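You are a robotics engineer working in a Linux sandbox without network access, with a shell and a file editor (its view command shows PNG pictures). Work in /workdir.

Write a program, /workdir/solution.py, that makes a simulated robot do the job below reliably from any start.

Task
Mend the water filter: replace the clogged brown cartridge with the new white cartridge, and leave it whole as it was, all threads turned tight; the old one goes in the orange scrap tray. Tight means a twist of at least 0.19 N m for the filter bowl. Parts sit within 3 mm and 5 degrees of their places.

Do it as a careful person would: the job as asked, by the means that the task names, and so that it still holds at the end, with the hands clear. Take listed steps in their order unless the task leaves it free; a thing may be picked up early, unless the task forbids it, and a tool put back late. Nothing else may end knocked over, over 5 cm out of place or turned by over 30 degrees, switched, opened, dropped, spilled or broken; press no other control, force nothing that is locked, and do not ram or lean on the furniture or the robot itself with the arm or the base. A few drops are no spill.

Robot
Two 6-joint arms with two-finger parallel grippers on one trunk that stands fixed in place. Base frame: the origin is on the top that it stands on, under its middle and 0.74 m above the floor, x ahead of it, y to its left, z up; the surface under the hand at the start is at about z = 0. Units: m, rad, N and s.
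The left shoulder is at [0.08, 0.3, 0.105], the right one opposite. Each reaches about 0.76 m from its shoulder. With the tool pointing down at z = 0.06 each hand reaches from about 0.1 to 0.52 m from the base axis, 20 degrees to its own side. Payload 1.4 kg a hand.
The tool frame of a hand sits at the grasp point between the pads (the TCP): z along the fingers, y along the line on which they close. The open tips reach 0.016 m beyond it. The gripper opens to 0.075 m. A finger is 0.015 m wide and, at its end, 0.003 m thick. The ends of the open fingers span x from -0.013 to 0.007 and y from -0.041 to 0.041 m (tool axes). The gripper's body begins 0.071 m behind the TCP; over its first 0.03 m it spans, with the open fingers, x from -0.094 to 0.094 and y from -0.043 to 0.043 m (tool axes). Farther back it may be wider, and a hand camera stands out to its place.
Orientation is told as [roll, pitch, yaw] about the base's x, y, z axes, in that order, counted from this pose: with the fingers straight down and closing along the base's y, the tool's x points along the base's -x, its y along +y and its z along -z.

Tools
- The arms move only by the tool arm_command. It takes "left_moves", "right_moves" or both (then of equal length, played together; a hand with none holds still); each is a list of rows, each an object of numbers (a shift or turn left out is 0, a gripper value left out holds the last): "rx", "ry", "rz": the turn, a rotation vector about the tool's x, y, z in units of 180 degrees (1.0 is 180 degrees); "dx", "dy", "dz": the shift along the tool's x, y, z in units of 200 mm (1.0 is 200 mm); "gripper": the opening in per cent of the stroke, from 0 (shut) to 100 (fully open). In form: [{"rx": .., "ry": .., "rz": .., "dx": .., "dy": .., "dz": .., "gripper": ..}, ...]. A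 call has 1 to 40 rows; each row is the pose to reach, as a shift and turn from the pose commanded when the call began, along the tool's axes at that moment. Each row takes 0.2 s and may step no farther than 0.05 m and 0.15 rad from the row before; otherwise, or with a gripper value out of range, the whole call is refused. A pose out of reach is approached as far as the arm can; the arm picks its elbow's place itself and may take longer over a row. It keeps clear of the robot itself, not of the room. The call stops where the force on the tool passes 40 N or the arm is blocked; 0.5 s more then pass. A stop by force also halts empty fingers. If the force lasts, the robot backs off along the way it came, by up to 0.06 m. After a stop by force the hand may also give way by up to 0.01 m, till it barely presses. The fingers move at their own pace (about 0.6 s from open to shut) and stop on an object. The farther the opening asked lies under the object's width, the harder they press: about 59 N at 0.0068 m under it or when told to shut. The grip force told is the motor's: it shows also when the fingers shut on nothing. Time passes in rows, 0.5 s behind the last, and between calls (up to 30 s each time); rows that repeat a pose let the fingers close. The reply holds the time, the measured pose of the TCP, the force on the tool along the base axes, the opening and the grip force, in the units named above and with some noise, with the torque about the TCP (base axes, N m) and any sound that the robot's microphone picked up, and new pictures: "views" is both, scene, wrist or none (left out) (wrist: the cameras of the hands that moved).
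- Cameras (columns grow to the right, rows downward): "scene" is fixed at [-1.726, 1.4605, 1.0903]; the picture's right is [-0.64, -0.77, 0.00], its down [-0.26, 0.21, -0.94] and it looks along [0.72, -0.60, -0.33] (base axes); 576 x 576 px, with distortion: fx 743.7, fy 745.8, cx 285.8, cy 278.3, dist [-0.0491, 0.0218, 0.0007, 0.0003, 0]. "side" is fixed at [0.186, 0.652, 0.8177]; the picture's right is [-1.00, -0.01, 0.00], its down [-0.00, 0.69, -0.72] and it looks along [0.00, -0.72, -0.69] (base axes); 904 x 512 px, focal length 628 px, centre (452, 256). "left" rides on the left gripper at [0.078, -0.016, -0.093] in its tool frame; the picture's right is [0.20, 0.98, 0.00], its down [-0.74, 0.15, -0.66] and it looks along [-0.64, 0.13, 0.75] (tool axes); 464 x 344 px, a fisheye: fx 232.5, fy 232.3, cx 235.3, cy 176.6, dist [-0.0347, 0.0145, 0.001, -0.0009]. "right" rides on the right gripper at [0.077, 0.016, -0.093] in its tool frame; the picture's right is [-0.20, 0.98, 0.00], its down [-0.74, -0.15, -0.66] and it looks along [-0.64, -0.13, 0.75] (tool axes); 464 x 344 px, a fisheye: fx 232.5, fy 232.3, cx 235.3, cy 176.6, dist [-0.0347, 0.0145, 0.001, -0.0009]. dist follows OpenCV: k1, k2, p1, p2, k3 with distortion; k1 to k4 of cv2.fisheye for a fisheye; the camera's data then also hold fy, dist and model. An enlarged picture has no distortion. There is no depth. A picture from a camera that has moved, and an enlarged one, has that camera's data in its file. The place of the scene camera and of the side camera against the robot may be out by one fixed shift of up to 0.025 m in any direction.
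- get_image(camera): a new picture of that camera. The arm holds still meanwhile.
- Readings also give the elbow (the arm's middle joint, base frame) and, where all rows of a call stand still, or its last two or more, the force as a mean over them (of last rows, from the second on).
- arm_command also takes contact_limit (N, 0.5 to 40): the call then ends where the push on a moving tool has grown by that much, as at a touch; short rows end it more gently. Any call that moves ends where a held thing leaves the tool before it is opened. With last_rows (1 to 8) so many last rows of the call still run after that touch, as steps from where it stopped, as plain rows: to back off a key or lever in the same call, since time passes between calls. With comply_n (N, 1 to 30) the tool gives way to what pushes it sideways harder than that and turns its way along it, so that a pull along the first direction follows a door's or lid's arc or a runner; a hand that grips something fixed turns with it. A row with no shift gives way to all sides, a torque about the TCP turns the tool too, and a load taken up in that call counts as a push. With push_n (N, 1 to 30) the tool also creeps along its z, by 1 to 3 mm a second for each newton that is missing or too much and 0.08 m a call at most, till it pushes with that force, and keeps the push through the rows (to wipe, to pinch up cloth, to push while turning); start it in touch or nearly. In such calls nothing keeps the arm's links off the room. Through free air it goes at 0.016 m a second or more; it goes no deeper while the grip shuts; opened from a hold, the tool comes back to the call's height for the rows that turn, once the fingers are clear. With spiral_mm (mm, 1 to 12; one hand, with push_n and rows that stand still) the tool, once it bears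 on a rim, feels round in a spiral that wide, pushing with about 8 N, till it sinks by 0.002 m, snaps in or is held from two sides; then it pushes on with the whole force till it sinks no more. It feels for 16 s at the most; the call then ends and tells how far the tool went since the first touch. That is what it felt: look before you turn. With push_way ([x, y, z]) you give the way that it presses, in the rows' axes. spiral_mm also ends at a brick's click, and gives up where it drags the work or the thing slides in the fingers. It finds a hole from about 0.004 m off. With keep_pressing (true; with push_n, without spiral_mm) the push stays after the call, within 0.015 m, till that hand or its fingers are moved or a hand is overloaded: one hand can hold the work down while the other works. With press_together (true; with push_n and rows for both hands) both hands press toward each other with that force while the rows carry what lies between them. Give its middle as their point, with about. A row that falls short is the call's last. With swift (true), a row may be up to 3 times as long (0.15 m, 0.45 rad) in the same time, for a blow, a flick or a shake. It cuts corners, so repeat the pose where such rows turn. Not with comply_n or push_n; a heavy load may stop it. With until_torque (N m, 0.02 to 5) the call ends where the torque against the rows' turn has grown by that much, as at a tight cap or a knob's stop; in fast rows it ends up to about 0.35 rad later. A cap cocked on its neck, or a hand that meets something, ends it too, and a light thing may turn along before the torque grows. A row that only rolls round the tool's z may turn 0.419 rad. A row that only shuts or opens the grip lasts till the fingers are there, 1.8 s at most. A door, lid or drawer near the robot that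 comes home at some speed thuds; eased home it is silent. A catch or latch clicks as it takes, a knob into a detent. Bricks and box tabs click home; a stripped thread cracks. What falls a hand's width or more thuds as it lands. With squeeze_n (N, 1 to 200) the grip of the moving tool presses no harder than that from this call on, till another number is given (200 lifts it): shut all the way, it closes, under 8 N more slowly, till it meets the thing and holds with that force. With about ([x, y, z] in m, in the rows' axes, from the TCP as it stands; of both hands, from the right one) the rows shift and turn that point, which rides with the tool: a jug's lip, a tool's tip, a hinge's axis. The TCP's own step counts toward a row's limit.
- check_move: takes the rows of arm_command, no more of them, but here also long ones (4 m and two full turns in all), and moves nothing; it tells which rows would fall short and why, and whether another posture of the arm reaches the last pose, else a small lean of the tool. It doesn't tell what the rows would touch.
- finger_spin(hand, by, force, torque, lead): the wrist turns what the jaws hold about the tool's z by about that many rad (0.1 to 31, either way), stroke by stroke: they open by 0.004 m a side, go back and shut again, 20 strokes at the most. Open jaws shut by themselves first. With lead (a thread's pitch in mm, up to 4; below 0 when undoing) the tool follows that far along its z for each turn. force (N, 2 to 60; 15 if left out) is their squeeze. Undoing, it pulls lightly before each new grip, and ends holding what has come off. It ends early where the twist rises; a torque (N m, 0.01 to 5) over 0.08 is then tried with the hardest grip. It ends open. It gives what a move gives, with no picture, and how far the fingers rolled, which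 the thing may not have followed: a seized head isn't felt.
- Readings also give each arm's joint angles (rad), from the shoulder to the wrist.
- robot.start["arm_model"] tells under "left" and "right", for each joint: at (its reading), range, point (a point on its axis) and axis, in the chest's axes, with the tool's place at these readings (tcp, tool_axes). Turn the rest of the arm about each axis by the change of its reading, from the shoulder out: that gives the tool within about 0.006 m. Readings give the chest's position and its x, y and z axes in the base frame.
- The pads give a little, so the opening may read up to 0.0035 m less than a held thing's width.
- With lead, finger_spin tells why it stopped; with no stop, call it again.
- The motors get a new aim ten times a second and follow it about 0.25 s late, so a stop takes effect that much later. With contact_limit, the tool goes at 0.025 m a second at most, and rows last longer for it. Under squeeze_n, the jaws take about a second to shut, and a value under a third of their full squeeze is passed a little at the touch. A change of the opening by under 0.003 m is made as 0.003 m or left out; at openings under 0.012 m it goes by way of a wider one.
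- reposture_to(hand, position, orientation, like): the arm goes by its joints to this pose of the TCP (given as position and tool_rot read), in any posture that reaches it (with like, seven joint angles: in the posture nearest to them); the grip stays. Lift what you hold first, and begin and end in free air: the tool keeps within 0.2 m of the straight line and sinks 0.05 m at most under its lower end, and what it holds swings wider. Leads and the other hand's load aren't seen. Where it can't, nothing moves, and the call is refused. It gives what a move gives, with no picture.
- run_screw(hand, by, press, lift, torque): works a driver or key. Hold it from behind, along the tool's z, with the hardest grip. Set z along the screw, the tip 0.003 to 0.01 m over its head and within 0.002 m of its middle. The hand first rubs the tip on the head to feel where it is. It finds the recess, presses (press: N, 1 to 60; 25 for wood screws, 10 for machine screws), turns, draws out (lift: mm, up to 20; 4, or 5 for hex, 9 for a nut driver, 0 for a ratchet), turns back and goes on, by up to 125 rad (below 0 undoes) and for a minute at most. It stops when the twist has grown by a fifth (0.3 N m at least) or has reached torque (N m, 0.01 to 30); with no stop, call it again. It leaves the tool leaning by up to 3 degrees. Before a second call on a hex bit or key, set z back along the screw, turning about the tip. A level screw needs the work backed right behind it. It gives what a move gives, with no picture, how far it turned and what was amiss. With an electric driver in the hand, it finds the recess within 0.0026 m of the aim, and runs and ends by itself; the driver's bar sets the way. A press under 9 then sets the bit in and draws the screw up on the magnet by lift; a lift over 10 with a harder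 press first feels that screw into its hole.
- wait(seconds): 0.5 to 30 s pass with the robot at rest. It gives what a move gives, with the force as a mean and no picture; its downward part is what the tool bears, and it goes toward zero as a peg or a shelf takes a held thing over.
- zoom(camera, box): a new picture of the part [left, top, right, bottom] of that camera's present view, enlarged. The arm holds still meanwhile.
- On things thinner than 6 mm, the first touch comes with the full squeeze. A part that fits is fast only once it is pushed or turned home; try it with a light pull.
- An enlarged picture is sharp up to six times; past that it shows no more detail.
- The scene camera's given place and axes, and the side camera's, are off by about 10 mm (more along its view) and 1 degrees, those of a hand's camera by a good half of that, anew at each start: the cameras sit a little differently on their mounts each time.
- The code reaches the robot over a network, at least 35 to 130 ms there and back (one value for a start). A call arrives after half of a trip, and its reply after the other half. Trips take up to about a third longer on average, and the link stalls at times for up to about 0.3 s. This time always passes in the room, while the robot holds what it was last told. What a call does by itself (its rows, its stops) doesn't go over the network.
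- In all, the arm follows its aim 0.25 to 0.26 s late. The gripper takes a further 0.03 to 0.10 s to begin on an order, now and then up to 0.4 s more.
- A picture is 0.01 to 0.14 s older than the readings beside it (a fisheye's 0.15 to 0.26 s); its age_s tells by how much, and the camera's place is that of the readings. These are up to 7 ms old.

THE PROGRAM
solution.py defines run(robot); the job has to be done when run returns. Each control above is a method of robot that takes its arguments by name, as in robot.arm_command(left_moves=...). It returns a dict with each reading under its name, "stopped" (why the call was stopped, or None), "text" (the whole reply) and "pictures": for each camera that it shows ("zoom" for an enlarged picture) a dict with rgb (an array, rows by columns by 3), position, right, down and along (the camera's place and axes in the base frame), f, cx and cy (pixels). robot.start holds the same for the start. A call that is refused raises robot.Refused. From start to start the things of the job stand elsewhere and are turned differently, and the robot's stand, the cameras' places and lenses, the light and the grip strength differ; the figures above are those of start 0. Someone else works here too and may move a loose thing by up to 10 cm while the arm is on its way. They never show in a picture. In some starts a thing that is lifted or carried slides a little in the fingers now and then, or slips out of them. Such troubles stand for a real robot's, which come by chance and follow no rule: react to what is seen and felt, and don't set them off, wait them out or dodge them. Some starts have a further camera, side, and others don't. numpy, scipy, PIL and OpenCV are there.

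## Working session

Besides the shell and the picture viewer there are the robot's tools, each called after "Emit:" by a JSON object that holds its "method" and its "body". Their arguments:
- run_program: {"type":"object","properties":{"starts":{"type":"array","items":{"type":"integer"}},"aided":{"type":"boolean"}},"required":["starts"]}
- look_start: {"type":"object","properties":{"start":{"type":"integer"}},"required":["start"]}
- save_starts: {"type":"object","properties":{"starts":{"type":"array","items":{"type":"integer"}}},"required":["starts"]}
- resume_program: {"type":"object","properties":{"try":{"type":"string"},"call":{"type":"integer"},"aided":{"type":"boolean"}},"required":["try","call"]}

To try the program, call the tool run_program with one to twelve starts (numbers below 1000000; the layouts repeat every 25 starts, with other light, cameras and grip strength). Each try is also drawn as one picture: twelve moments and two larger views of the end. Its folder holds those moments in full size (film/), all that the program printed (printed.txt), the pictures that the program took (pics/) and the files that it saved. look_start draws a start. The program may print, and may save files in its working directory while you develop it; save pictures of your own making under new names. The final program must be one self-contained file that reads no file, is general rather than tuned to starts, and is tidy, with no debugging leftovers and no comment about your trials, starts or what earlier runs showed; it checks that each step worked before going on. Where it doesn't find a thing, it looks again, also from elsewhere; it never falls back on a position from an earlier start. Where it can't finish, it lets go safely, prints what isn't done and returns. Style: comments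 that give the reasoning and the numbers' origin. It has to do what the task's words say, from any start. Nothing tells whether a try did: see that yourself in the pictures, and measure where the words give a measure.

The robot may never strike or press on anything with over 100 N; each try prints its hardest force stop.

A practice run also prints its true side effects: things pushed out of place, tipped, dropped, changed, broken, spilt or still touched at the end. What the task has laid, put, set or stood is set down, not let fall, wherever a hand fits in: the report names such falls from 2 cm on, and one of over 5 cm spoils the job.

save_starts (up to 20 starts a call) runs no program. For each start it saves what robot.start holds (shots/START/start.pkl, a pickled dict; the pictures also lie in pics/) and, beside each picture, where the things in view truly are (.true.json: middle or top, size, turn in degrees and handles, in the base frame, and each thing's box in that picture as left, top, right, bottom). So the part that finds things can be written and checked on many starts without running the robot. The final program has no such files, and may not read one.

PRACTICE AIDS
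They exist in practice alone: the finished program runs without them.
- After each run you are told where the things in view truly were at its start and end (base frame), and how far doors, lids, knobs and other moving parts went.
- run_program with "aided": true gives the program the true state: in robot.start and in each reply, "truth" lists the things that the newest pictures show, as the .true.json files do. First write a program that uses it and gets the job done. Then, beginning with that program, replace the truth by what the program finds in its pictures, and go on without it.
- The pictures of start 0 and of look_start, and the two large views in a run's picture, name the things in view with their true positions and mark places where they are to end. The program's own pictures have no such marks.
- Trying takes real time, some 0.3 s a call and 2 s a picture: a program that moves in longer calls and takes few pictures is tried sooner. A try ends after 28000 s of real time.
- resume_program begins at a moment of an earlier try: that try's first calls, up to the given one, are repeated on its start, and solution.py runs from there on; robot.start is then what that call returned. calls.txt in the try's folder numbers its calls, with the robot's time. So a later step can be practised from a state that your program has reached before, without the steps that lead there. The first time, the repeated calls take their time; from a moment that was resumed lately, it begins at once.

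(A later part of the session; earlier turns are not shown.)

Emit:
{"method": "run_program", "body": {"starts": [276,277,301,302,326,327,261,262,263,264,265,266], "aided": true}}

```text
start 276: the program ran to its end; ended at 783 s after 619 calls; force stops 0; side effects: none; picture: runs/054_start276/film.png
truly, at the start (base frame, m): white cartridge middle [0.218, -0.14, 0.016], turned -98.0 degrees; mesh screen middle [0.4, -0.279, 0.076], turned 135.0 degrees; resin cartridge middle [0.4, -0.279, 0.093], turned 135.0 degrees; mesh screen middle [0.4, -0.279, 0.111], turned 135.0 degrees; carbon cartridge middle [0.4, -0.279, 0.128], turned 135.0 degrees; top strainer middle [0.4, -0.279, 0.146], turned 135.0 degrees; filter bowl middle [0.4, -0.279, 0.107], turned 135.0 degrees; clogged brown cartridge middle [0.4, -0.279, 0.058], turned 135.0 degrees; orange scrap tray top [0.38, -0.028, 0.004], turned -41.0 degrees; filter leaflet middle [0.243, -0.589, 0.133], turned 131.0 degrees; orange scrap tray middle [0.38, -0.028, 0.014], turned -41.0 degrees
truly, at the end (base frame, m): 
The filter is whole and tight. The brown cartridge is in the tray.

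start 277: the program ran to its end; ended at 759 s after 585 calls; force stops 0; side effects: none; picture: runs/054_start277/film.png
truly, at the start (base frame, m): white cartridge middle [0.351, -0.107, 0.016], turned -36.0 degrees; mesh screen middle [0.4, -0.279, 0.076], turned 135.0 degrees; resin cartridge middle [0.4, -0.279, 0.093], turned 135.0 degrees; mesh screen middle [0.4, -0.279, 0.111], turned 135.0 degrees; carbon cartridge middle [0.4, -0.279, 0.128], turned 135.0 degrees; top strainer middle [0.4, -0.279, 0.146], turned 135.0 degrees; filter bowl middle [0.4, -0.279, 0.107], turned 135.0 degrees; clogged brown cartridge middle [0.4, -0.279, 0.058], turned 135.0 degrees; orange scrap tray top [0.161, -0.018, 0.004], turned 130.0 degrees; filter leaflet middle [0.307, -0.521, 0.133], turned 154.0 degrees; orange scrap tray middle [0.161, -0.018, 0.014], turned 130.0 degrees
truly, at the end (base frame, m): white cartridge middle [0.4, -0.279, 0.058], turned -84.0 degrees; mesh screen middle [0.4, -0.279, 0.076], turned 135.0 degrees; resin cartridge middle [0.4, -0.279, 0.093], turned 140.0 degrees; mesh screen middle [0.4, -0.279, 0.111], turned 140.0 degrees; carbon cartridge middle [0.399, -0.279, 0.128], turned 147.0 degrees; top strainer middle [0.399, -0.279, 0.146], turned 147.0 degrees; filter bowl middle [0.4, -0.279, 0.107], turned -61.0 degrees; clogged brown cartridge middle [0.162, -0.023, 0.02], turned 151.0 degrees; orange scrap tray top [0.161, -0.018, 0.004], turned 130.0 degrees; filter leaflet middle [0.307, -0.52, 0.133], turned 154.0 degrees
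The filter is whole and tight. The brown cartridge is in the tray.

start 301: the program ran to its end; ended at 835 s after 703 calls; force stops 0; side effects: none; picture: runs/054_start301/film.png
truly, at the start (base frame, m): white cartridge middle [0.218, -0.14, 0.016], turned -98.0 degrees; mesh screen middle [0.4, -0.279, 0.076], turned 135.0 degrees; resin cartridge middle [0.4, -0.279, 0.093], turned 135.0 degrees; mesh screen middle [0.4, -0.279, 0.111], turned 135.0 degrees; carbon cartridge middle [0.4, -0.279, 0.128], turned 135.0 degrees; top strainer middle [0.4, -0.279, 0.146], turned 135.0 degrees; filter bowl middle [0.4, -0.279, 0.107], turned 135.0 degrees; clogged brown cartridge middle [0.4, -0.279, 0.058], turned 135.0 degrees; orange scrap tray top [0.38, -0.028, 0.004], turned -41.0 degrees; filter leaflet middle [0.243, -0.589, 0.133], turned 131.0 degrees; orange scrap tray middle [0.38, -0.028, 0.014], turned -41.0 degrees
truly, at the end (base frame, m): white cartridge middle [0.399, -0.28, 0.058], turned -138.0 degrees; mesh screen middle [0.399, -0.28, 0.076], turned 140.0 degrees; resin cartridge middle [0.399, -0.281, 0.093], turned 133.0 degrees; mesh screen middle [0.399, -0.281, 0.111], turned 133.0 degrees; carbon cartridge middle [0.399, -0.281, 0.128], turned 135.0 degrees; top strainer middle [0.399, -0.281, 0.146], turned 135.0 degrees; filter bowl middle [0.4, -0.279, 0.107], turned -85.0 degrees; clogged brown cartridge middle [0.381, -0.031, 0.02], turned 180.0 degrees; orange scrap tray top [0.38, -0.028, 0.004], turned -41.0 degrees; filter leaflet middle [0.243, -0.589, 0.133], turned 131.0 degrees
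The filter is whole and tight. The brown cartridge is in the tray.

start 302: the simulator could not run this start; take another

start 326: the program ran to its end; ended at 798 s after 622 calls; force stops 0; side effects: none; picture: runs/054_start326/film.png
truly, at the start (base frame, m): white cartridge middle [0.218, -0.14, 0.016], turned -98.0 degrees; mesh screen middle [0.4, -0.279, 0.076], turned 135.0 degrees; resin cartridge middle [0.4, -0.279, 0.093], turned 135.0 degrees; mesh screen middle [0.4, -0.279, 0.111], turned 135.0 degrees; carbon cartridge middle [0.4, -0.279, 0.128], turned 135.0 degrees; top strainer middle [0.4, -0.279, 0.146], turned 135.0 degrees; filter bowl middle [0.4, -0.279, 0.107], turned 135.0 degrees; clogged brown cartridge middle [0.4, -0.279, 0.058], turned 135.0 degrees; orange scrap tray top [0.38, -0.028, 0.004], turned -41.0 degrees; filter leaflet middle [0.243, -0.589, 0.133], turned 131.0 degrees; orange scrap tray middle [0.38, -0.028, 0.014], turned -41.0 degrees
truly, at the end (base frame, m): white cartridge middle [0.4, -0.28, 0.058], turned -137.0 degrees; mesh screen middle [0.399, -0.28, 0.076], turned -175.0 degrees; resin cartridge middle [0.399, -0.28, 0.093], turned 177.0 degrees; mesh screen middle [0.399, -0.28, 0.111], turned 177.0 degrees; carbon cartridge middle [0.398, -0.28, 0.128], turned 180.0 degrees; top strainer middle [0.398, -0.28, 0.146], turned 180.0 degrees; filter bowl middle [0.4, -0.279, 0.107], turned -83.0 degrees; clogged brown cartridge middle [0.381, -0.031, 0.02], turned 135.0 degrees; orange scrap tray top [0.38, -0.028, 0.004], turned -41.0 degrees; filter leaflet middle [0.243, -0.589, 0.133], turned 131.0 degrees
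The filter is whole and tight. The brown cartridge is in the tray.

start 327: the simulator could not run this start; take another

start 261: the program ran to its end; ended at 831 s after 655 calls; force stops 0; side effects: none; picture: runs/054_start261/film.png
truly, at the start (base frame, m): white cartridge middle [0.014, 0.116, 0.016], turned -162.0 degrees; mesh screen middle [0.165, 0.13, 0.076], turned -90.0 degrees; resin cartridge middle [0.165, 0.13, 0.093], turned -90.0 degrees; mesh screen middle [0.165, 0.13, 0.111], turned -90.0 degrees; carbon cartridge middle [0.165, 0.13, 0.128], turned -90.0 degrees; top strainer middle [0.165, 0.13, 0.146], turned -90.0 degrees; filter bowl middle [0.165, 0.13, 0.107], turned -90.0 degrees; clogged brown cartridge middle [0.165, 0.13, 0.058], turned -90.0 degrees; orange scrap tray top [0.191, -0.094, 0.004], turned -58.0 degrees; filter leaflet middle [0.469, 0.071, 0.133], turned -79.0 degrees; orange scrap tray middle [0.191, -0.094, 0.014], turned -58.0 degrees
truly, at the end (base frame, m): white cartridge middle [0.165, 0.129, 0.058], turned -126.0 degrees; mesh screen middle [0.165, 0.13, 0.076], turned -53.0 degrees; resin cartridge middle [0.165, 0.129, 0.093], turned -89.0 degrees; mesh screen middle [0.165, 0.129, 0.111], turned -89.0 degrees; carbon cartridge middle [0.164, 0.13, 0.128], turned -87.0 degrees; top strainer middle [0.164, 0.13, 0.146], turned -87.0 degrees; filter bowl middle [0.165, 0.13, 0.107], turned 29.0 degrees; clogged brown cartridge middle [0.191, -0.095, 0.02], turned 83.0 degrees; orange scrap tray top [0.191, -0.094, 0.004], turned -58.0 degrees
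The filter is whole and tight. The brown cartridge is in the tray.

start 262: the program ran to its end; ended at 879 s after 631 calls; force stops 0; side effects: none; picture: runs/054_start262/film.png
truly, at the start (base frame, m): white cartridge middle [0.097, -0.019, 0.016], turned 41.0 degrees; mesh screen middle [0.165, 0.13, 0.076], turned -90.0 degrees; resin cartridge middle [0.165, 0.13, 0.093], turned -90.0 degrees; mesh screen middle [0.165, 0.13, 0.111], turned -90.0 degrees; carbon cartridge middle [0.165, 0.13, 0.128], turned -90.0 degrees; top strainer middle [0.165, 0.13, 0.146], turned -90.0 degrees; filter bowl middle [0.165, 0.13, 0.107], turned -90.0 degrees; clogged brown cartridge middle [0.165, 0.13, 0.058], turned -90.0 degrees; orange scrap tray top [0.289, -0.13, 0.004], turned -75.0 degrees; filter leaflet middle [0.511, 0.112, 0.133], turned -90.0 degrees; orange scrap tray middle [0.289, -0.13, 0.014], turned -75.0 degrees
truly, at the end (base frame, m): white cartridge middle [0.164, 0.129, 0.058], turned 175.0 degrees; mesh screen middle [0.165, 0.129, 0.076], turned 117.0 degrees; resin cartridge middle [0.165, 0.129, 0.093], turned -90.0 degrees; mesh screen middle [0.165, 0.129, 0.111], turned -90.0 degrees; carbon cartridge middle [0.164, 0.129, 0.128], turned -88.0 degrees; top strainer middle [0.164, 0.129, 0.146], turned -88.0 degrees; filter bowl middle [0.165, 0.13, 0.107], turned 15.0 degrees; clogged brown cartridge middle [0.286, -0.131, 0.02], turned 69.0 degrees; orange scrap tray top [0.289, -0.13, 0.004], turned -75.0 degrees
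The filter is whole and tight. The brown cartridge is in the tray.

start 263: the program ran to its end; ended at 992 s after 855 calls; force stops 0; side effects: none; picture: runs/054_start263/film.png
truly, at the start (base frame, m): white cartridge middle [0.016, -0.158, 0.016], turned 136.0 degrees; mesh screen middle [0.165, 0.03, 0.076], turned -90.0 degrees; resin cartridge middle [0.165, 0.03, 0.093], turned -90.0 degrees; mesh screen middle [0.165, 0.03, 0.111], turned -90.0 degrees; carbon cartridge middle [0.165, 0.03, 0.128], turned -90.0 degrees; top strainer middle [0.165, 0.03, 0.146], turned -90.0 degrees; filter bowl middle [0.165, 0.03, 0.107], turned -90.0 degrees; clogged brown cartridge middle [0.165, 0.03, 0.058], turned -90.0 degrees; orange scrap tray top [0.197, -0.236, 0.004], turned -114.0 degrees; orange scrap tray middle [0.197, -0.236, 0.014], turned -114.0 degrees; filter leaflet middle [0.449, -0.014, 0.133], turned -96.0 degrees
truly, at the end (base frame, m): white cartridge middle [0.165, 0.031, 0.058], turned 86.0 degrees; mesh screen middle [0.164, 0.031, 0.076], turned -86.0 degrees; resin cartridge middle [0.164, 0.031, 0.093], turned -95.0 degrees; mesh screen middle [0.164, 0.031, 0.111], turned -95.0 degrees; carbon cartridge middle [0.164, 0.03, 0.128], turned -94.0 degrees; top strainer middle [0.164, 0.03, 0.146], turned -94.0 degrees; filter bowl middle [0.165, 0.03, 0.107], turned -63.0 degrees; clogged brown cartridge middle [0.196, -0.238, 0.02], turned 6.0 degrees; orange scrap tray top [0.197, -0.236, 0.004], turned -114.0 degrees; orange scrap tray middle [0.197, -0.236, 0.014], turned -114.0 degrees
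The filter is whole and tight. The brown cartridge is in the tray.

start 264: the program ran to its end; ended at 874 s after 703 calls; force stops 0; side effects: none; picture: runs/054_start264/film.png
truly, at the start (base frame, m): white cartridge middle [0.233, -0.359, 0.016], turned 84.0 degrees; mesh screen middle [0.165, -0.17, 0.076], turned -90.0 degrees; resin cartridge middle [0.165, -0.17, 0.093], turned -90.0 degrees; mesh screen middle [0.165, -0.17, 0.111], turned -90.0 degrees; carbon cartridge middle [0.165, -0.17, 0.128], turned -90.0 degrees; top strainer middle [0.165, -0.17, 0.146], turned -90.0 degrees; filter bowl middle [0.165, -0.17, 0.107], turned -90.0 degrees; clogged brown cartridge middle [0.165, -0.17, 0.058], turned -90.0 degrees; orange scrap tray top [0.083, -0.521, 0.004], turned -91.0 degrees; filter leaflet middle [0.42, -0.194, 0.133], turned -78.0 degrees; orange scrap tray middle [0.083, -0.521, 0.014], turned -91.0 degrees
truly, at the end (base frame, m): white cartridge middle [0.166, -0.17, 0.058], turned 168.0 degrees; mesh screen middle [0.166, -0.17, 0.076], turned -86.0 degrees; resin cartridge middle [0.166, -0.171, 0.093], turned -88.0 degrees; mesh screen middle [0.166, -0.171, 0.111], turned -89.0 degrees; carbon cartridge middle [0.167, -0.171, 0.128], turned -88.0 degrees; top strainer middle [0.167, -0.171, 0.146], turned -88.0 degrees; filter bowl middle [0.203, 0.188, 0.034], turned -139.0 degrees; clogged brown cartridge middle [0.086, -0.521, 0.02], turned -109.0 degrees; orange scrap tray top [0.083, -0.521, 0.004], turned -91.0 degrees; filter leaflet middle [0.42, -0.194, 0.133], turned -78.0 degrees; orange scrap tray middle [0.083, -0.521, 0.014], turned -91.0 degrees
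Trying again: the left arm was stopped on its way: stopped in row 6 (left hand): the held thing left the tool; the commanded pose is now the measured one.
Trying again: neither hand gets at the bowl.
Trying again: neither hand gets at the bowl.
Not done, since neither hand gets at the bowl: the filter lacks the bowl.

start 265: the program ran to its end; ended at 903 s after 681 calls; force stops 0; side effects: none; picture: runs/054_start265/film.png
truly, at the start (base frame, m): white cartridge middle [0.022, 0.156, 0.016], turned 152.0 degrees; mesh screen middle [0.165, 0.13, 0.076], turned -90.0 degrees; resin cartridge middle [0.165, 0.13, 0.093], turned -90.0 degrees; mesh screen middle [0.165, 0.13, 0.111], turned -90.0 degrees; carbon cartridge middle [0.165, 0.13, 0.128], turned -90.0 degrees; top strainer middle [0.165, 0.13, 0.146], turned -90.0 degrees; filter bowl middle [0.165, 0.13, 0.107], turned -90.0 degrees; clogged brown cartridge middle [0.165, 0.13, 0.058], turned -90.0 degrees; orange scrap tray top [0.173, -0.121, 0.004], turned 160.0 degrees; filter leaflet middle [0.417, 0.25, 0.133], turned -97.0 degrees; orange scrap tray middle [0.173, -0.121, 0.014], turned 160.0 degrees
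truly, at the end (base frame, m): white cartridge middle [0.166, 0.13, 0.058], turned 172.0 degrees; mesh screen middle [0.166, 0.129, 0.076], turned -101.0 degrees; resin cartridge middle [0.166, 0.129, 0.093], turned -91.0 degrees; mesh screen middle [0.166, 0.129, 0.111], turned -91.0 degrees; carbon cartridge middle [0.165, 0.129, 0.128], turned -91.0 degrees; top strainer middle [0.165, 0.129, 0.146], turned -91.0 degrees; filter bowl middle [0.165, 0.13, 0.107], turned -58.0 degrees; clogged brown cartridge middle [0.176, -0.118, 0.02], turned 74.0 degrees; orange scrap tray top [0.173, -0.121, 0.004], turned 160.0 degrees; filter leaflet middle [0.417, 0.25, 0.133], turned -97.0 degrees
Planning anew: the white cartridge stands 0.016 m from where it was seen.
The filter is whole and tight. The brown cartridge is in the tray.

start 266: the program ran to its end; ended at 1096 s after 908 calls; force stops 0; side effects: none; picture: runs/054_start266/film.png
truly, at the start (base frame, m): white cartridge middle [0.06, -0.147, 0.016], turned -34.0 degrees; mesh screen middle [0.165, -0.07, 0.076], turned -90.0 degrees; resin cartridge middle [0.165, -0.07, 0.093], turned -90.0 degrees; mesh screen middle [0.165, -0.07, 0.111], turned -90.0 degrees; carbon cartridge middle [0.165, -0.07, 0.128], turned -90.0 degrees; top strainer middle [0.165, -0.07, 0.146], turned -90.0 degrees; filter bowl middle [0.165, -0.07, 0.107], turned -90.0 degrees; clogged brown cartridge middle [0.165, -0.07, 0.058], turned -90.0 degrees; orange scrap tray top [0.204, -0.241, 0.004], turned -71.0 degrees; orange scrap tray middle [0.204, -0.241, 0.014], turned -71.0 degrees; filter leaflet middle [0.452, -0.164, 0.133], turned -102.0 degrees
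truly, at the end (base frame, m): 
The filter is whole and tight. The brown cartridge is in the tray.
```

```bash
cd /workdir; grep -E "leant|TROUBLE|thud" runs/054_*/dev.txt | cut -c1-260; grep -n "TROUBLE" runs/054_start264/dev.txt | head -1; awk '/> take/{s=""} {s=s"\n"$0} /TROUBLE/{print s; exit}' runs/054_start264/dev.txt | grep -v "fit " | cut -c1-260 | tail -30
```

```text
runs/054_start264/dev.txt: 637  777.3   ! TROUBLE the left arm was stopped on its way: stopped in row 6 (left hand): the held thing left the tool; the commanded pose is now the measured one
runs/054_start265/dev.txt: 341  458.0   ! TROUBLE the white cartridge stands 0.016 m from where it was seen
994: 637  777.3   ! TROUBLE the left arm was stopped on its way: stopped in row 6 (left hand): the held thing left the tool; the commanded pose is now the measured one
 615  758.9   LOOK l tray(83 -521 14 t0) brow(86 -521 20 t180) whit(166 -170 58 t0) bowl(269 169 73 t0 y-49) mesh(166 -170 76 t0) resi(166 -171 93 t0) mesh(166 -171 111 t0) carb(167 -171 128 t0) top (167 -171 146 t0)
 615  758.9   > close_in left bowl   0.0761
 616  760.3    . l n3  p [249.5 225.5 118.1] aim-p [-3.8 0.5 -1.4] [0.2 0.2 -0.7] F [ 0.8 -1.3 -1.2] T [40.0 10.0 50.0] gap 75.1 Y-49/73
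 617  760.3    LOOK l tray(83 -521 14 t0) brow(86 -521 20 t180) whit(166 -170 58 t0) bowl(269 169 73 t0 y-49) mesh(166 -170 76 t0) resi(166 -171 93 t0) mesh(166 -171 111 t0) carb(167 -171 128 t0) top (167 -171 146 t0)
 618  761.8    . l n4  p [255.9 206.1 102.0] aim-p [0.7 3.3 -2.7] [1.4 0.3 1.0] F [0.8 1.6 0.3] T [-60.0 30.0 -10.0] gap 75.1 Y-49/73
 619  761.8    LOOK l tray(83 -521 14 t0) brow(86 -521 20 t180) whit(166 -170 58 t0) bowl(269 169 73 t0 y-49) mesh(166 -170 76 t0) resi(166 -171 93 t0) mesh(166 -171 111 t0) carb(167 -171 128 t0) top (167 -171 146 t0)
 620  763.0    . l n2  p [255.4 208.9 97.5] aim-p [-2.9 0.9 -1.9] [0.2 1.1 0.4] F [-0.1  0.4  2. ] T [-20.0 -30.0 -50.0] gap 75.1 Y-49/73
 621  763.0    LOOK l tray(83 -521 14 t0) brow(86 -521 20 t180) whit(166 -170 58 t0) bowl(269 169 73 t0 y-49) mesh(166 -170 76 t0) resi(166 -171 93 t0) mesh(166 -171 111 t0) carb(167 -171 128 t0) top (167 -171 146 t0)
 622  764.8    . l n5  p [263.7 185.9 80.8] aim-p [0.4 1.4 -2.1] [0.3 0.1 0.5] F [-0.4  2.1  1.1] T [-20.0 30.0 -60.0] gap 75.1 Y-49/73
 623  764.8    LOOK l tray(83 -521 14 t0) brow(86 -521 20 t180) whit(166 -170 58 t0) bowl(269 169 73 t0 y-49) mesh(166 -170 76 t0) resi(166 -171 93 t0) mesh(166 -171 111 t0) carb(167 -171 128 t0) top (167 -171 146 t0)
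 624  765.9    . l n2  p [264.0 186.8 80.4] aim-p [-0.5 1.1 -2.3] [0.1 -0.3 -0.1] F [1.4 0.5 1.8] T [-30.0 70.0 10.0] gap 75.1 Y-49/73
 625  765.9    LOOK l tray(83 -521 14 t0) brow(86 -521 20 t180) whit(166 -170 58 t0) bowl(269 169 73 t0 y-49) mesh(166 -170 76 t0) resi(166 -171 93 t0) mesh(166 -171 111 t0) carb(167 -171 128 t0) top (167 -171 146 t0)
 626  767.1    . l n2  p [263.5 190.9 77.2] aim-p [-2.9 -2.7 -0.1] [-0.5 0.5 -0.6] F [0.8 0.1 1.3] T [70.0 -60.0 40.0] gap 75.1 Y-49/73
 627  767.1    LOOK l tray(83 -521 14 t0) brow(86 -521 20 t180) whit(166 -170 58 t0) bowl(269 169 73 t0 y-49) mesh(166 -170 76 t0) resi(166 -171 93 t0) mesh(166 -171 111 t0) carb(167 -171 128 t0) top (167 -171 146 t0)
 628  768.2    . l n2  p [262.5 188.8 78.1] aim-p [-0.7 -2.4 1.5] [-1.1 0.5 0.2] F [ 2.1  1.3 -0.2] T [40.0 -30.0 0.0] gap 75.1 Y-49/73
 629  768.2    LOOK l tray(83 -521 14 t0) brow(86 -521 20 t180) whit(166 -170 58 t0) bowl(269 169 73 t0 y-49) mesh(166 -170 76 t0) resi(166 -171 93 t0) mesh(166 -171 111 t0) carb(167 -171 128 t0) top (167 -171 146 t0)
 630  769.8    . l n4  p [267.6 172.7 66.2] aim-p [1.3 -0.4 -0.0] [0.2 -0.2 1.0] F [-0.7  0.4  0.5] T [-30.0 30.0 -60.0] gap 75.1 Y-50/73
 631  769.8    LOOK l tray(83 -521 14 t0) brow(86 -521 20 t180) whit(166 -170 58 t0) bowl(269 169 73 t0 y-50) mesh(166 -170 76 t0) resi(166 -171 93 t0) mesh(166 -171 111 t0) carb(167 -171 128 t0) top (167 -171 146 t0)
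 632  771.2   . l n1 g0 30 p [267.8 173.3 65.8] aim-p [1.1 -1.0 0.4] [0.2 -0.0 0.4] F [2.  2.3 5.7] T [120.0 240.0 -150.0] gap 67.0 Y-49/73
 633  771.2   LOOK l tray(83 -521 14 t0) brow(86 -521 20 t180) whit(166 -170 58 t0) bowl(269 169 73 t0 y-49) mesh(166 -170 76 t0) resi(166 -171 93 t0) mesh(166 -171 111 t0) carb(167 -171 128 t0) top (167 -171 146 t0)
 634  774.5   . l n13  p [265.4 175.1 108.6] aim-p [1.4 0.1 3.3] [-0.1 -0.5 -0.0] F [ 0.6 -1.8 -4.1] T [0.0 -50.0 0.0] gap 67.0 Y-49/115
 635  774.5   LOOK l tray(83 -521 14 t0) brow(86 -521 20 t180) whit(166 -170 58 t0) mesh(166 -170 76 t0) resi(166 -171 93 t0) mesh(166 -171 111 t0) bowl(266 170 115 t1 y-49) carb(167 -171 128 t0) top (167 -171 146 t0)
 635  774.5   > parting  bowl bow  
 635  774.5   < parting bow
 635  774.5  > recover
 635  774.5  STEP ['bas+whi+low+res+upp+car+str'] ['bow', None]
 635  774.5  > stack left filter -1.3356
 637  777.3   NOTE stopped in row 6 (left hand): the held thing left the tool; the commanded pose is now the measured one ['stopped in row 6 (left hand): the held thing left the tool; the commanded pose is now the measured one']
 637  777.3   . l n18  p [249.8 73.9 192.2] aim-p [0.0 0.0 0.0] [0.0 0.0 0.0] F [ 0.1 -0.5  0.2] T [-20.0 -40.0 -30.0] gap 36.8 Y-139/34
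 637  777.3   ! TROUBLE the left arm was stopped on its way: stopped in row 6 (left hand): the held thing left the tool; the commanded pose is now the measured one
```

View /workdir/runs/054_start264/film.png

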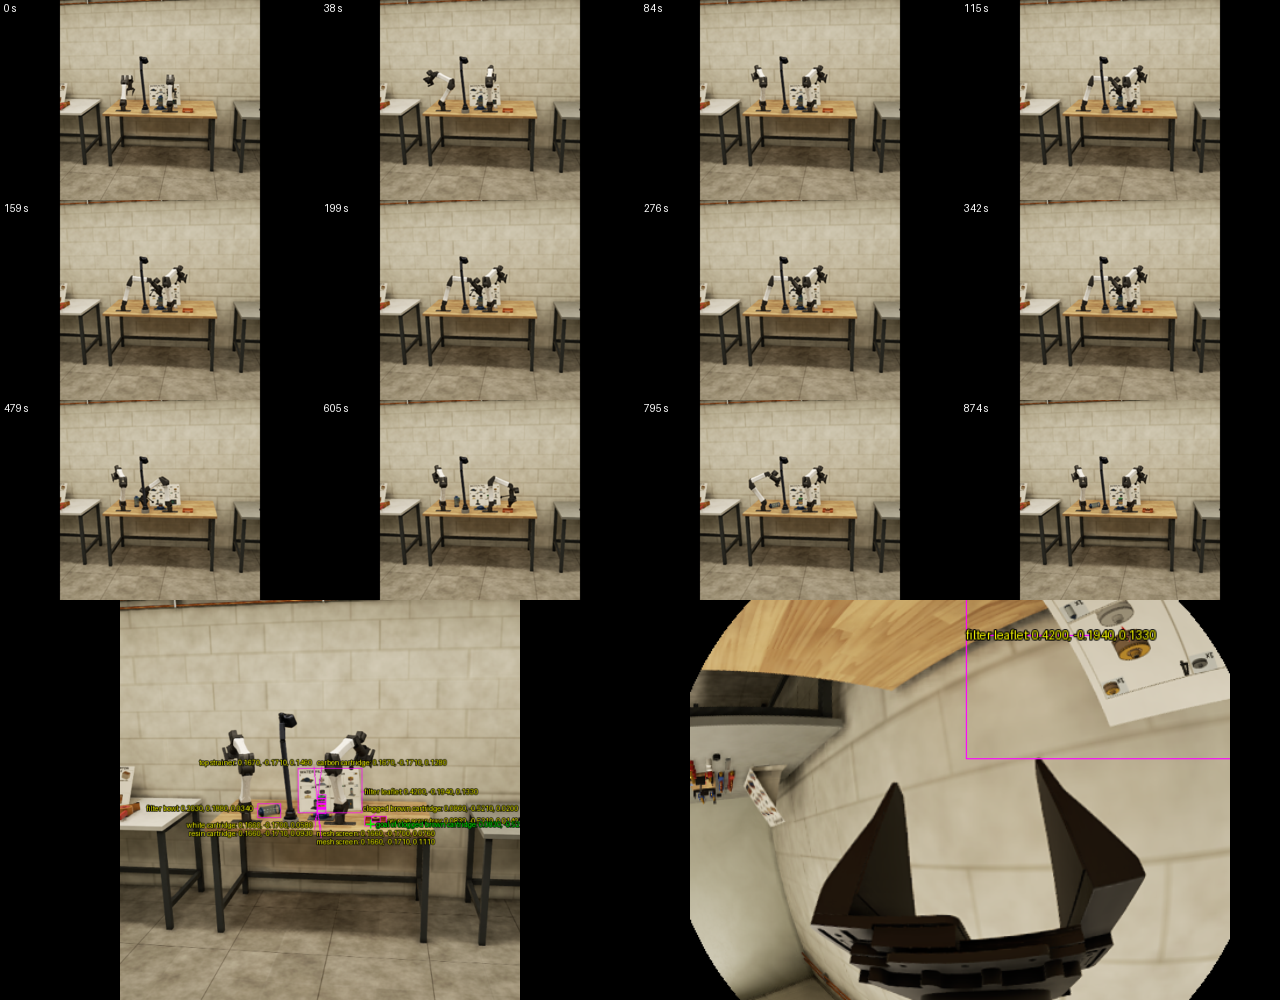

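```bash
cd /workdir && cat dev/q13.py; python3 dev/q13.py 2>&1 | cut -c1-330 | tail -50; ls -d runs/0[345]*_start* | wc -l
```

```text
# all slip-outs in the logs: the context and where the thing ended
import glob,re,sys
n=0
for f in sorted(glob.glob('/workdir/runs/*/dev.txt')):
    if f[14:17]<'024': continue
    L=[re.sub(' +',' ',l) for l in open(f)]; n+=1; step=''; last=-99
    for i,l in enumerate(L):
        if 'STEP' in l: step=L[i+1].strip()[:70] if i+1<len(L) else ''
        if ('left the' in l or 'leaves' in l or 'slipped' in l or 'thud' in l) and i-last>6:
            last=i; nx=next((x for x in L[i:] if 'LOOK' in x),'')
            print(f[14:-8],'|',step,'|',l.strip()[:150],'|',re.findall(r'\w+\(-?\d+ -?\d+ -?\d+ t[1-9]\d+',nx))
print(n)
029_start26 | 262 367.6 > pull_apart right | 291 398.0 NOTE None ['heard: thud', 'hardest press of base, trunk or arm so far: 98 N'] | ['mesh(138 -24 351 t90']
029_start33 | 282 392.6 > pull_apart left | 314 425.6 NOTE stopped in row 2 (right hand): the held thing left the tool; the commanded pose is now the measured one ['heard: thud', 'stopped in row | ['mesh(150 83 353 t89']
030_start37 | 376 494.1 > take white cartridge whi+low left h0.033/t36 -2.8466 | 395 516.1 NOTE stopped in row 3 (left hand): the held thing left the tool; the commanded pose is now the measured one ['stopped in row 3 (left hand):  | []
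031_start67 | 462 646.0 > set_aside left | 491 674.9 NOTE None ['heard: thud, thud'] | ['resi(617 1258 -714 t88', 'carb(161 878 -714 t87', 'mesh(623 1242 -713 t88', 'brow(288 -376 20 t180']
031_start67 | 462 646.0 > set_aside left | 496 679.2 NOTE None ['heard: thud'] | ['resi(617 1258 -714 t88', 'carb(161 878 -714 t87', 'mesh(623 1242 -713 t88', 'brow(288 -376 20 t180']
031_start74 | 688 842.1 > stack right filter 1.6655 | 693 858.2 NOTE None ['heard: thud'] | []
035_start136 | 326 432.1 > set_aside left | 328 439.6 NOTE stopped in row 29 (left hand): the held thing left the tool; the commanded pose is now the measured one ['stopped in row 29 (left hand) | []
036_start171 | 349 437.4 > set_aside left | 354 448.2 NOTE stopped in row 1 (left hand): the held thing left the tool; the commanded pose is now the measured one ['stopped in row 1 (left hand):  | []
041_start184 | 385 475.8 > take filter bro+low left h0.033/t10 -0.0672 | 402 496.3 NOTE stopped in row 5 (left hand): the held thing left the tool; the commanded pose is now the measured one ['stopped in row 5 (left hand):  | []
041_start184 | 528 651.9 > take white cartridge whi+low left h0.033/t10 -1.2627 | 543 664.3 NOTE stopped in row 9 (left hand): the held thing left the tool; the commanded pose is now the measured one ['stopped in row 9 (left hand):  | ['brow(174 -23 20 t180']
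041_start194 | 506 624.2 > stack left filter -0.0943 | 508 626.5 NOTE stopped in row 5 (left hand): the held thing left the tool; the commanded pose is now the measured one ['stopped in row 5 (left hand):  | ['brow(159 -108 20 t180']
050_start238 | 597 720.6 > stack left filter -1.2385 | 632 750.8 NOTE None ['heard: thud'] | ['mesh(185 173 10 t161', 'brow(195 -236 20 t180', 'carb(202 279 26 t88', 'resi(180 170 27 t161', 'mesh(174 168 43 t161', 'whit(168 165 59 t161']
050_start238 | 792 928.1 > stack right filter 0.9091 | 794 931.2 NOTE stopped in row 5 (right hand): the held thing left the tool; the commanded pose is now the measured one ['stopped in row 5 (right hand) | ['mesh(219 188 10 t161', 'brow(195 -236 20 t180', 'carb(202 279 26 t88', 'resi(214 185 27 t161']
051_start238 |  | 538 684.8 NOTE stopped in row 6 (left hand): the held thing left the tool; the commanded pose is now the measured one ['stopped in row 6 (left hand):  | ['mesh(270 113 10 t161', 'brow(195 -236 20 t180', 'whit(266 118 26 t161']
052_start250 | 533 678.5 > stack right filter 0.6093 | 535 681.2 NOTE stopped in row 5 (right hand): the held thing left the tool; the commanded pose is now the measured one ['head pan, tilt: [-0.665, 1.02 | []
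052_start251 | 279 403.7 > pull_apart right | 315 443.8 NOTE None ['heard: thud', 'hardest press of base, trunk or arm so far: 91 N'] | ['brow(150 -53 16 t180', 'mesh(143 -24 352 t91']
054_start264 | 635 774.5 > stack left filter -1.3356 | 637 777.3 NOTE stopped in row 6 (left hand): the held thing left the tool; the commanded pose is now the measured one ['stopped in row 6 (left hand):  | []
147
149
```

Emit:
{"method": "run_program", "body": {"starts": [267,268,269,270,271,272,273,274,275,278,279,280], "aided": true}}

```text
start 267: the program ran to its end; ended at 1061 s after 823 calls; force stops 1, the hardest at 40 N; side effects: none; picture: runs/055_start267/film.png
truly, at the start (base frame, m): white cartridge middle [0.018, -0.152, 0.016], turned 46.0 degrees; mesh screen middle [0.165, -0.07, 0.076], turned -90.0 degrees; resin cartridge middle [0.165, -0.07, 0.093], turned -90.0 degrees; mesh screen middle [0.165, -0.07, 0.111], turned -90.0 degrees; carbon cartridge middle [0.165, -0.07, 0.128], turned -90.0 degrees; top strainer middle [0.165, -0.07, 0.146], turned -90.0 degrees; filter bowl middle [0.165, -0.07, 0.107], turned -90.0 degrees; clogged brown cartridge middle [0.165, -0.07, 0.058], turned -90.0 degrees; orange scrap tray top [0.287, -0.374, 0.004], turned -82.0 degrees; orange scrap tray middle [0.287, -0.374, 0.014], turned -82.0 degrees; filter leaflet middle [0.4, -0.07, 0.133], turned -86.0 degrees
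truly, at the end (base frame, m): white cartridge middle [0.165, -0.07, 0.058], turned 35.0 degrees; mesh screen middle [0.165, -0.071, 0.076], turned -81.0 degrees; resin cartridge middle [0.165, -0.07, 0.093], turned -89.0 degrees; mesh screen middle [0.165, -0.07, 0.111], turned -89.0 degrees; carbon cartridge middle [0.166, -0.071, 0.128], turned -89.0 degrees; top strainer middle [0.166, -0.071, 0.146], turned -89.0 degrees; filter bowl middle [0.165, -0.07, 0.107], turned -61.0 degrees; clogged brown cartridge middle [0.288, -0.373, 0.02], turned -74.0 degrees; orange scrap tray top [0.287, -0.374, 0.004], turned -82.0 degrees; orange scrap tray middle [0.287, -0.374, 0.014], turned -82.0 degrees
The filter is whole and tight. The brown cartridge is in the tray.

start 268: the program ran to its end; ended at 987 s after 787 calls; force stops 0; side effects: none; picture: runs/055_start268/film.png
truly, at the start (base frame, m): white cartridge middle [0.0, -0.151, 0.016], turned 143.0 degrees; mesh screen middle [0.165, 0.03, 0.076], turned -90.0 degrees; resin cartridge middle [0.165, 0.03, 0.093], turned -90.0 degrees; mesh screen middle [0.165, 0.03, 0.111], turned -90.0 degrees; carbon cartridge middle [0.165, 0.03, 0.128], turned -90.0 degrees; top strainer middle [0.165, 0.03, 0.146], turned -90.0 degrees; filter bowl middle [0.165, 0.03, 0.107], turned -90.0 degrees; clogged brown cartridge middle [0.165, 0.03, 0.058], turned -90.0 degrees; orange scrap tray top [0.259, -0.26, 0.004], turned -57.0 degrees; orange scrap tray middle [0.259, -0.26, 0.014], turned -57.0 degrees; filter leaflet middle [0.425, 0.117, 0.133], turned -76.0 degrees
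truly, at the end (base frame, m): 
The filter is whole and tight. The brown cartridge is in the tray.

start 269: the program ran to its end; ended at 1058 s after 934 calls; force stops 0; side effects: none; picture: runs/055_start269/film.png
truly, at the start (base frame, m): white cartridge middle [0.024, 0.098, 0.016], turned 114.0 degrees; mesh screen middle [0.165, 0.23, 0.076], turned -90.0 degrees; resin cartridge middle [0.165, 0.229, 0.093], turned -91.0 degrees; mesh screen middle [0.166, 0.229, 0.111], turned -91.0 degrees; carbon cartridge middle [0.166, 0.228, 0.128], turned -94.0 degrees; top strainer middle [0.166, 0.229, 0.146], turned -93.0 degrees; filter bowl middle [0.165, 0.23, 0.107], turned -87.0 degrees; clogged brown cartridge middle [0.165, 0.23, 0.058], turned -90.0 degrees; orange scrap tray top [0.159, -0.108, 0.004], turned -93.0 degrees; filter leaflet middle [0.393, 0.096, 0.133], turned -103.0 degrees; orange scrap tray middle [0.159, -0.108, 0.014], turned -93.0 degrees
truly, at the end (base frame, m): white cartridge middle [0.165, 0.23, 0.058], turned -151.0 degrees; mesh screen middle [0.165, 0.229, 0.076], turned -87.0 degrees; resin cartridge middle [0.165, 0.23, 0.093], turned -100.0 degrees; mesh screen middle [0.166, 0.229, 0.111], turned -100.0 degrees; carbon cartridge middle [0.166, 0.229, 0.128], turned -102.0 degrees; top strainer middle [0.166, 0.229, 0.146], turned -102.0 degrees; filter bowl middle [0.165, 0.23, 0.107], turned -33.0 degrees; clogged brown cartridge middle [0.158, -0.105, 0.02], turned 147.0 degrees; orange scrap tray top [0.159, -0.108, 0.004], turned -93.0 degrees; filter leaflet middle [0.393, 0.096, 0.133], turned -103.0 degrees
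The filter is whole and tight. The brown cartridge is in the tray.

start 270: the program ran to its end; ended at 1261 s after 965 calls; force stops 0; side effects: none; picture: runs/055_start270/film.png
truly, at the start (base frame, m): white cartridge middle [0.07, 0.098, 0.016], turned -46.0 degrees; mesh screen middle [0.165, 0.23, 0.076], turned -90.0 degrees; resin cartridge middle [0.165, 0.229, 0.093], turned -91.0 degrees; mesh screen middle [0.166, 0.229, 0.111], turned -91.0 degrees; carbon cartridge middle [0.166, 0.228, 0.128], turned -94.0 degrees; top strainer middle [0.166, 0.229, 0.146], turned -93.0 degrees; filter bowl middle [0.165, 0.23, 0.107], turned -87.0 degrees; clogged brown cartridge middle [0.165, 0.23, 0.058], turned -90.0 degrees; orange scrap tray top [0.224, -0.088, 0.004], turned -78.0 degrees; filter leaflet middle [0.409, 0.329, 0.133], turned -88.0 degrees; orange scrap tray middle [0.224, -0.088, 0.014], turned -78.0 degrees
truly, at the end (base frame, m): 
Trying again: the mesh meets nothing to press on.
Planning anew: the white cartridge was lost from sight.
Planning anew: the white cartridge was lost from sight.
Planning anew: the white cartridge was lost from sight.
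Trying again: the left hand was stopped: out of reach.
Planning anew: the white cartridge was lost from sight.
Trying again: the left hand was stopped: out of reach.
Planning anew: the white cartridge was lost from sight.
Planning anew: the white cartridge was lost from sight.
Planning anew: the white cartridge was lost from sight.
Planning anew: the white cartridge was lost from sight.
Trying again: the left hand was stopped: out of reach.
Planning anew: the white cartridge isn't in sight.
Trying again: the white cartridge is nowhere to be seen.
Trying again: the white cartridge is nowhere to be seen.
Trying again: the white cartridge is nowhere to be seen.
Not done, since the white cartridge is nowhere to be seen: the filter lacks the white cartridge, lower mesh, resin cartridge, upper mesh, carbon cartridge, strainer, bowl.

start 271: the program ran to its end; ended at 1081 s after 890 calls; force stops 0; side effects: none; picture: runs/055_start271/film.png
truly, at the start (base frame, m): white cartridge middle [0.003, 0.109, 0.016], turned 177.0 degrees; mesh screen middle [0.165, 0.13, 0.076], turned -90.0 degrees; resin cartridge middle [0.165, 0.13, 0.093], turned -90.0 degrees; mesh screen middle [0.165, 0.13, 0.111], turned -90.0 degrees; carbon cartridge middle [0.165, 0.13, 0.128], turned -90.0 degrees; top strainer middle [0.165, 0.13, 0.146], turned -90.0 degrees; filter bowl middle [0.165, 0.13, 0.107], turned -90.0 degrees; clogged brown cartridge middle [0.165, 0.13, 0.058], turned -90.0 degrees; orange scrap tray top [0.17, -0.137, 0.004], turned -108.0 degrees; filter leaflet middle [0.44, 0.24, 0.133], turned -90.0 degrees; orange scrap tray middle [0.17, -0.137, 0.014], turned -108.0 degrees
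truly, at the end (base frame, m): 
Planning anew: the filter stands 0.026 m from where it was seen.
Planning anew: the filter stands 0.026 m from where it was seen.
The filter is whole and tight. The brown cartridge is in the tray.

start 272: the program ran to its end; ended at 1016 s after 872 calls; force stops 0; side effects: none; picture: runs/055_start272/film.png
truly, at the start (base frame, m): white cartridge middle [0.135, 0.022, 0.016], turned -40.0 degrees; mesh screen middle [0.165, 0.23, 0.076], turned -90.0 degrees; resin cartridge middle [0.165, 0.229, 0.093], turned -91.0 degrees; mesh screen middle [0.166, 0.229, 0.111], turned -91.0 degrees; carbon cartridge middle [0.166, 0.228, 0.128], turned -94.0 degrees; top strainer middle [0.166, 0.229, 0.146], turned -93.0 degrees; filter bowl middle [0.165, 0.23, 0.107], turned -88.0 degrees; clogged brown cartridge middle [0.165, 0.23, 0.058], turned -90.0 degrees; orange scrap tray top [0.177, -0.11, 0.004], turned -101.0 degrees; filter leaflet middle [0.429, 0.198, 0.133], turned -99.0 degrees; orange scrap tray middle [0.177, -0.11, 0.014], turned -101.0 degrees
truly, at the end (base frame, m): 
The filter is whole and tight. The brown cartridge is in the tray.

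start 273: the program ran to its end; ended at 1021 s after 793 calls; force stops 0; side effects: none; picture: runs/055_start273/film.png
truly, at the start (base frame, m): white cartridge middle [0.093, -0.054, 0.016], turned -71.0 degrees; mesh screen middle [0.165, 0.13, 0.076], turned -90.0 degrees; resin cartridge middle [0.165, 0.13, 0.093], turned -90.0 degrees; mesh screen middle [0.165, 0.13, 0.111], turned -90.0 degrees; carbon cartridge middle [0.165, 0.13, 0.128], turned -90.0 degrees; top strainer middle [0.165, 0.13, 0.146], turned -90.0 degrees; filter bowl middle [0.165, 0.13, 0.107], turned -90.0 degrees; clogged brown cartridge middle [0.165, 0.13, 0.058], turned -90.0 degrees; orange scrap tray top [0.278, -0.145, 0.004], turned -125.0 degrees; filter leaflet middle [0.454, 0.199, 0.133], turned -107.0 degrees; orange scrap tray middle [0.278, -0.145, 0.014], turned -125.0 degrees
truly, at the end (base frame, m): 
The filter is whole and tight. The brown cartridge is in the tray.

start 274: the program ran to its end; ended at 914 s after 790 calls; force stops 0; side effects: none; picture: runs/055_start274/film.png
truly, at the start (base frame, m): white cartridge middle [0.188, -0.045, 0.016], turned 95.0 degrees; mesh screen middle [0.165, 0.13, 0.076], turned -90.0 degrees; resin cartridge middle [0.165, 0.13, 0.093], turned -90.0 degrees; mesh screen middle [0.165, 0.13, 0.111], turned -90.0 degrees; carbon cartridge middle [0.165, 0.13, 0.128], turned -90.0 degrees; top strainer middle [0.165, 0.13, 0.146], turned -90.0 degrees; filter bowl middle [0.165, 0.13, 0.107], turned -90.0 degrees; clogged brown cartridge middle [0.165, 0.13, 0.058], turned -90.0 degrees; orange scrap tray top [0.208, -0.185, 0.004], turned -93.0 degrees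; filter leaflet middle [0.482, 0.26, 0.133], turned -85.0 degrees; orange scrap tray middle [0.208, -0.185, 0.014], turned -93.0 degrees
truly, at the end (base frame, m): white cartridge middle [0.165, 0.129, 0.058], turned 107.0 degrees; mesh screen middle [0.165, 0.13, 0.076], turned -88.0 degrees; resin cartridge middle [0.166, 0.13, 0.093], turned -85.0 degrees; mesh screen middle [0.166, 0.13, 0.111], turned -85.0 degrees; carbon cartridge middle [0.166, 0.13, 0.128], turned -85.0 degrees; top strainer middle [0.166, 0.13, 0.146], turned -85.0 degrees; filter bowl middle [0.165, 0.13, 0.107], turned 9.0 degrees; clogged brown cartridge middle [0.211, -0.187, 0.02], turned 42.0 degrees; orange scrap tray top [0.208, -0.185, 0.004], turned -93.0 degrees; filter leaflet middle [0.482, 0.26, 0.133], turned -85.0 degrees; orange scrap tray middle [0.208, -0.185, 0.014], turned -93.0 degrees
The filter is whole and tight. The brown cartridge is in the tray.

start 275: the program ran to its end; ended at 1107 s after 894 calls; force stops 0; side effects: none; picture: runs/055_start275/film.png
truly, at the start (base frame, m): white cartridge middle [0.204, -0.325, 0.016], turned 175.0 degrees; mesh screen middle [0.165, -0.17, 0.076], turned -90.0 degrees; resin cartridge middle [0.165, -0.17, 0.093], turned -90.0 degrees; mesh screen middle [0.165, -0.17, 0.111], turned -90.0 degrees; carbon cartridge middle [0.165, -0.17, 0.128], turned -90.0 degrees; top strainer middle [0.165, -0.17, 0.146], turned -90.0 degrees; filter bowl middle [0.165, -0.17, 0.107], turned -90.0 degrees; clogged brown cartridge middle [0.165, -0.17, 0.058], turned -90.0 degrees; orange scrap tray top [0.141, -0.47, 0.004], turned -70.0 degrees; filter leaflet middle [0.425, -0.291, 0.133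], turned -81.0 degrees; orange scrap tray middle [0.141, -0.47, 0.014], turned -70.0 degrees
truly, at the end (base frame, m): white cartridge middle [0.165, -0.17, 0.058], turned -103.0 degrees; mesh screen middle [0.165, -0.17, 0.076], turned 168.0 degrees; resin cartridge middle [0.165, -0.171, 0.093], turned -89.0 degrees; mesh screen middle [0.165, -0.171, 0.111], turned -89.0 degrees; carbon cartridge middle [0.165, -0.171, 0.128], turned -90.0 degrees; top strainer middle [0.165, -0.171, 0.146], turned -90.0 degrees; filter bowl middle [0.165, -0.17, 0.107], turned -72.0 degrees; clogged brown cartridge middle [0.14, -0.473, 0.02], turned -133.0 degrees; orange scrap tray top [0.141, -0.47, 0.004], turned -70.0 degrees; filter leaflet middle [0.425, -0.291, 0.133], turned -81.0 degrees; orange scrap tray middle [0.141, -0.47, 0.014], turned -70.0 degrees
The filter is whole and tight. The brown cartridge is in the tray.

start 278: the program ran to its end; ended at 1120 s after 868 calls; force stops 0; side effects: none; picture: runs/055_start278/film.png
truly, at the start (base frame, m): white cartridge middle [0.021, 0.09, 0.016], turned 175.0 degrees; mesh screen middle [0.165, 0.23, 0.076], turned -90.0 degrees; resin cartridge middle [0.165, 0.229, 0.093], turned -91.0 degrees; mesh screen middle [0.166, 0.229, 0.111], turned -91.0 degrees; carbon cartridge middle [0.166, 0.228, 0.128], turned -94.0 degrees; top strainer middle [0.166, 0.229, 0.146], turned -93.0 degrees; filter bowl middle [0.165, 0.23, 0.107], turned -87.0 degrees; clogged brown cartridge middle [0.165, 0.23, 0.058], turned -90.0 degrees; filter leaflet middle [0.417, 0.342, 0.133], turned -70.0 degrees; orange scrap tray middle [0.219, -0.097, 0.014], turned -112.0 degrees
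truly, at the end (base frame, m): white cartridge middle [0.165, 0.231, 0.058], turned 179.0 degrees; mesh screen middle [0.165, 0.23, 0.076], turned -93.0 degrees; resin cartridge middle [0.165, 0.23, 0.093], turned -86.0 degrees; mesh screen middle [0.165, 0.229, 0.111], turned -86.0 degrees; carbon cartridge middle [0.165, 0.229, 0.128], turned -89.0 degrees; top strainer middle [0.165, 0.229, 0.146], turned -89.0 degrees; filter bowl middle [0.165, 0.23, 0.107], turned -42.0 degrees; clogged brown cartridge middle [0.218, -0.095, 0.02], turned 54.0 degrees; orange scrap tray top [0.219, -0.097, 0.004], turned -112.0 degrees; filter leaflet middle [0.417, 0.342, 0.133], turned -70.0 degrees
Trying again: the brown cartridge slipped out.
The filter is whole and tight. The brown cartridge is in the tray.

start 279: the program ran to its end; ended at 983 s after 778 calls; force stops 0; side effects: none; picture: runs/055_start279/film.png
truly, at the start (base frame, m): white cartridge middle [0.139, -0.047, 0.016], turned 175.0 degrees; mesh screen middle [0.165, 0.13, 0.076], turned -90.0 degrees; resin cartridge middle [0.165, 0.13, 0.093], turned -90.0 degrees; mesh screen middle [0.165, 0.13, 0.111], turned -90.0 degrees; carbon cartridge middle [0.165, 0.13, 0.128], turned -90.0 degrees; top strainer middle [0.165, 0.13, 0.146], turned -90.0 degrees; filter bowl middle [0.165, 0.13, 0.107], turned -90.0 degrees; clogged brown cartridge middle [0.165, 0.13, 0.058], turned -90.0 degrees; orange scrap tray top [0.274, -0.156, 0.004], turned -119.0 degrees; filter leaflet middle [0.49, 0.22, 0.133], turned -89.0 degrees; orange scrap tray middle [0.274, -0.156, 0.014], turned -119.0 degrees
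truly, at the end (base frame, m): 
The filter is whole and tight. The brown cartridge is in the tray.

start 280: the program ran to its end; ended at 952 s after 761 calls; force stops 0; side effects: none; picture: runs/055_start280/film.png
truly, at the start (base frame, m): white cartridge middle [0.018, 0.125, 0.016], turned -115.0 degrees; mesh screen middle [0.165, 0.13, 0.076], turned -90.0 degrees; resin cartridge middle [0.165, 0.13, 0.093], turned -90.0 degrees; mesh screen middle [0.165, 0.13, 0.111], turned -90.0 degrees; carbon cartridge middle [0.165, 0.13, 0.128], turned -90.0 degrees; top strainer middle [0.165, 0.13, 0.146], turned -90.0 degrees; filter bowl middle [0.165, 0.13, 0.107], turned -90.0 degrees; clogged brown cartridge middle [0.165, 0.13, 0.058], turned -90.0 degrees; orange scrap tray top [0.17, -0.08, 0.004], turned -75.0 degrees; filter leaflet middle [0.409, 0.033, 0.133], turned -101.0 degrees; orange scrap tray middle [0.17, -0.08, 0.014], turned -75.0 degrees
truly, at the end (base frame, m): white cartridge middle [0.165, 0.129, 0.058], turned -82.0 degrees; mesh screen middle [0.166, 0.13, 0.076], turned -104.0 degrees; resin cartridge middle [0.166, 0.129, 0.093], turned -91.0 degrees; mesh screen middle [0.166, 0.129, 0.111], turned -91.0 degrees; carbon cartridge middle [0.167, 0.129, 0.128], turned -90.0 degrees; top strainer middle [0.167, 0.129, 0.146], turned -90.0 degrees; filter bowl middle [0.165, 0.13, 0.107], turned -62.0 degrees; clogged brown cartridge middle [0.172, -0.081, 0.02], turned 90.0 degrees; orange scrap tray top [0.17, -0.08, 0.004], turned -75.0 degrees
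The filter is whole and tight. The brown cartridge is in the tray.
```

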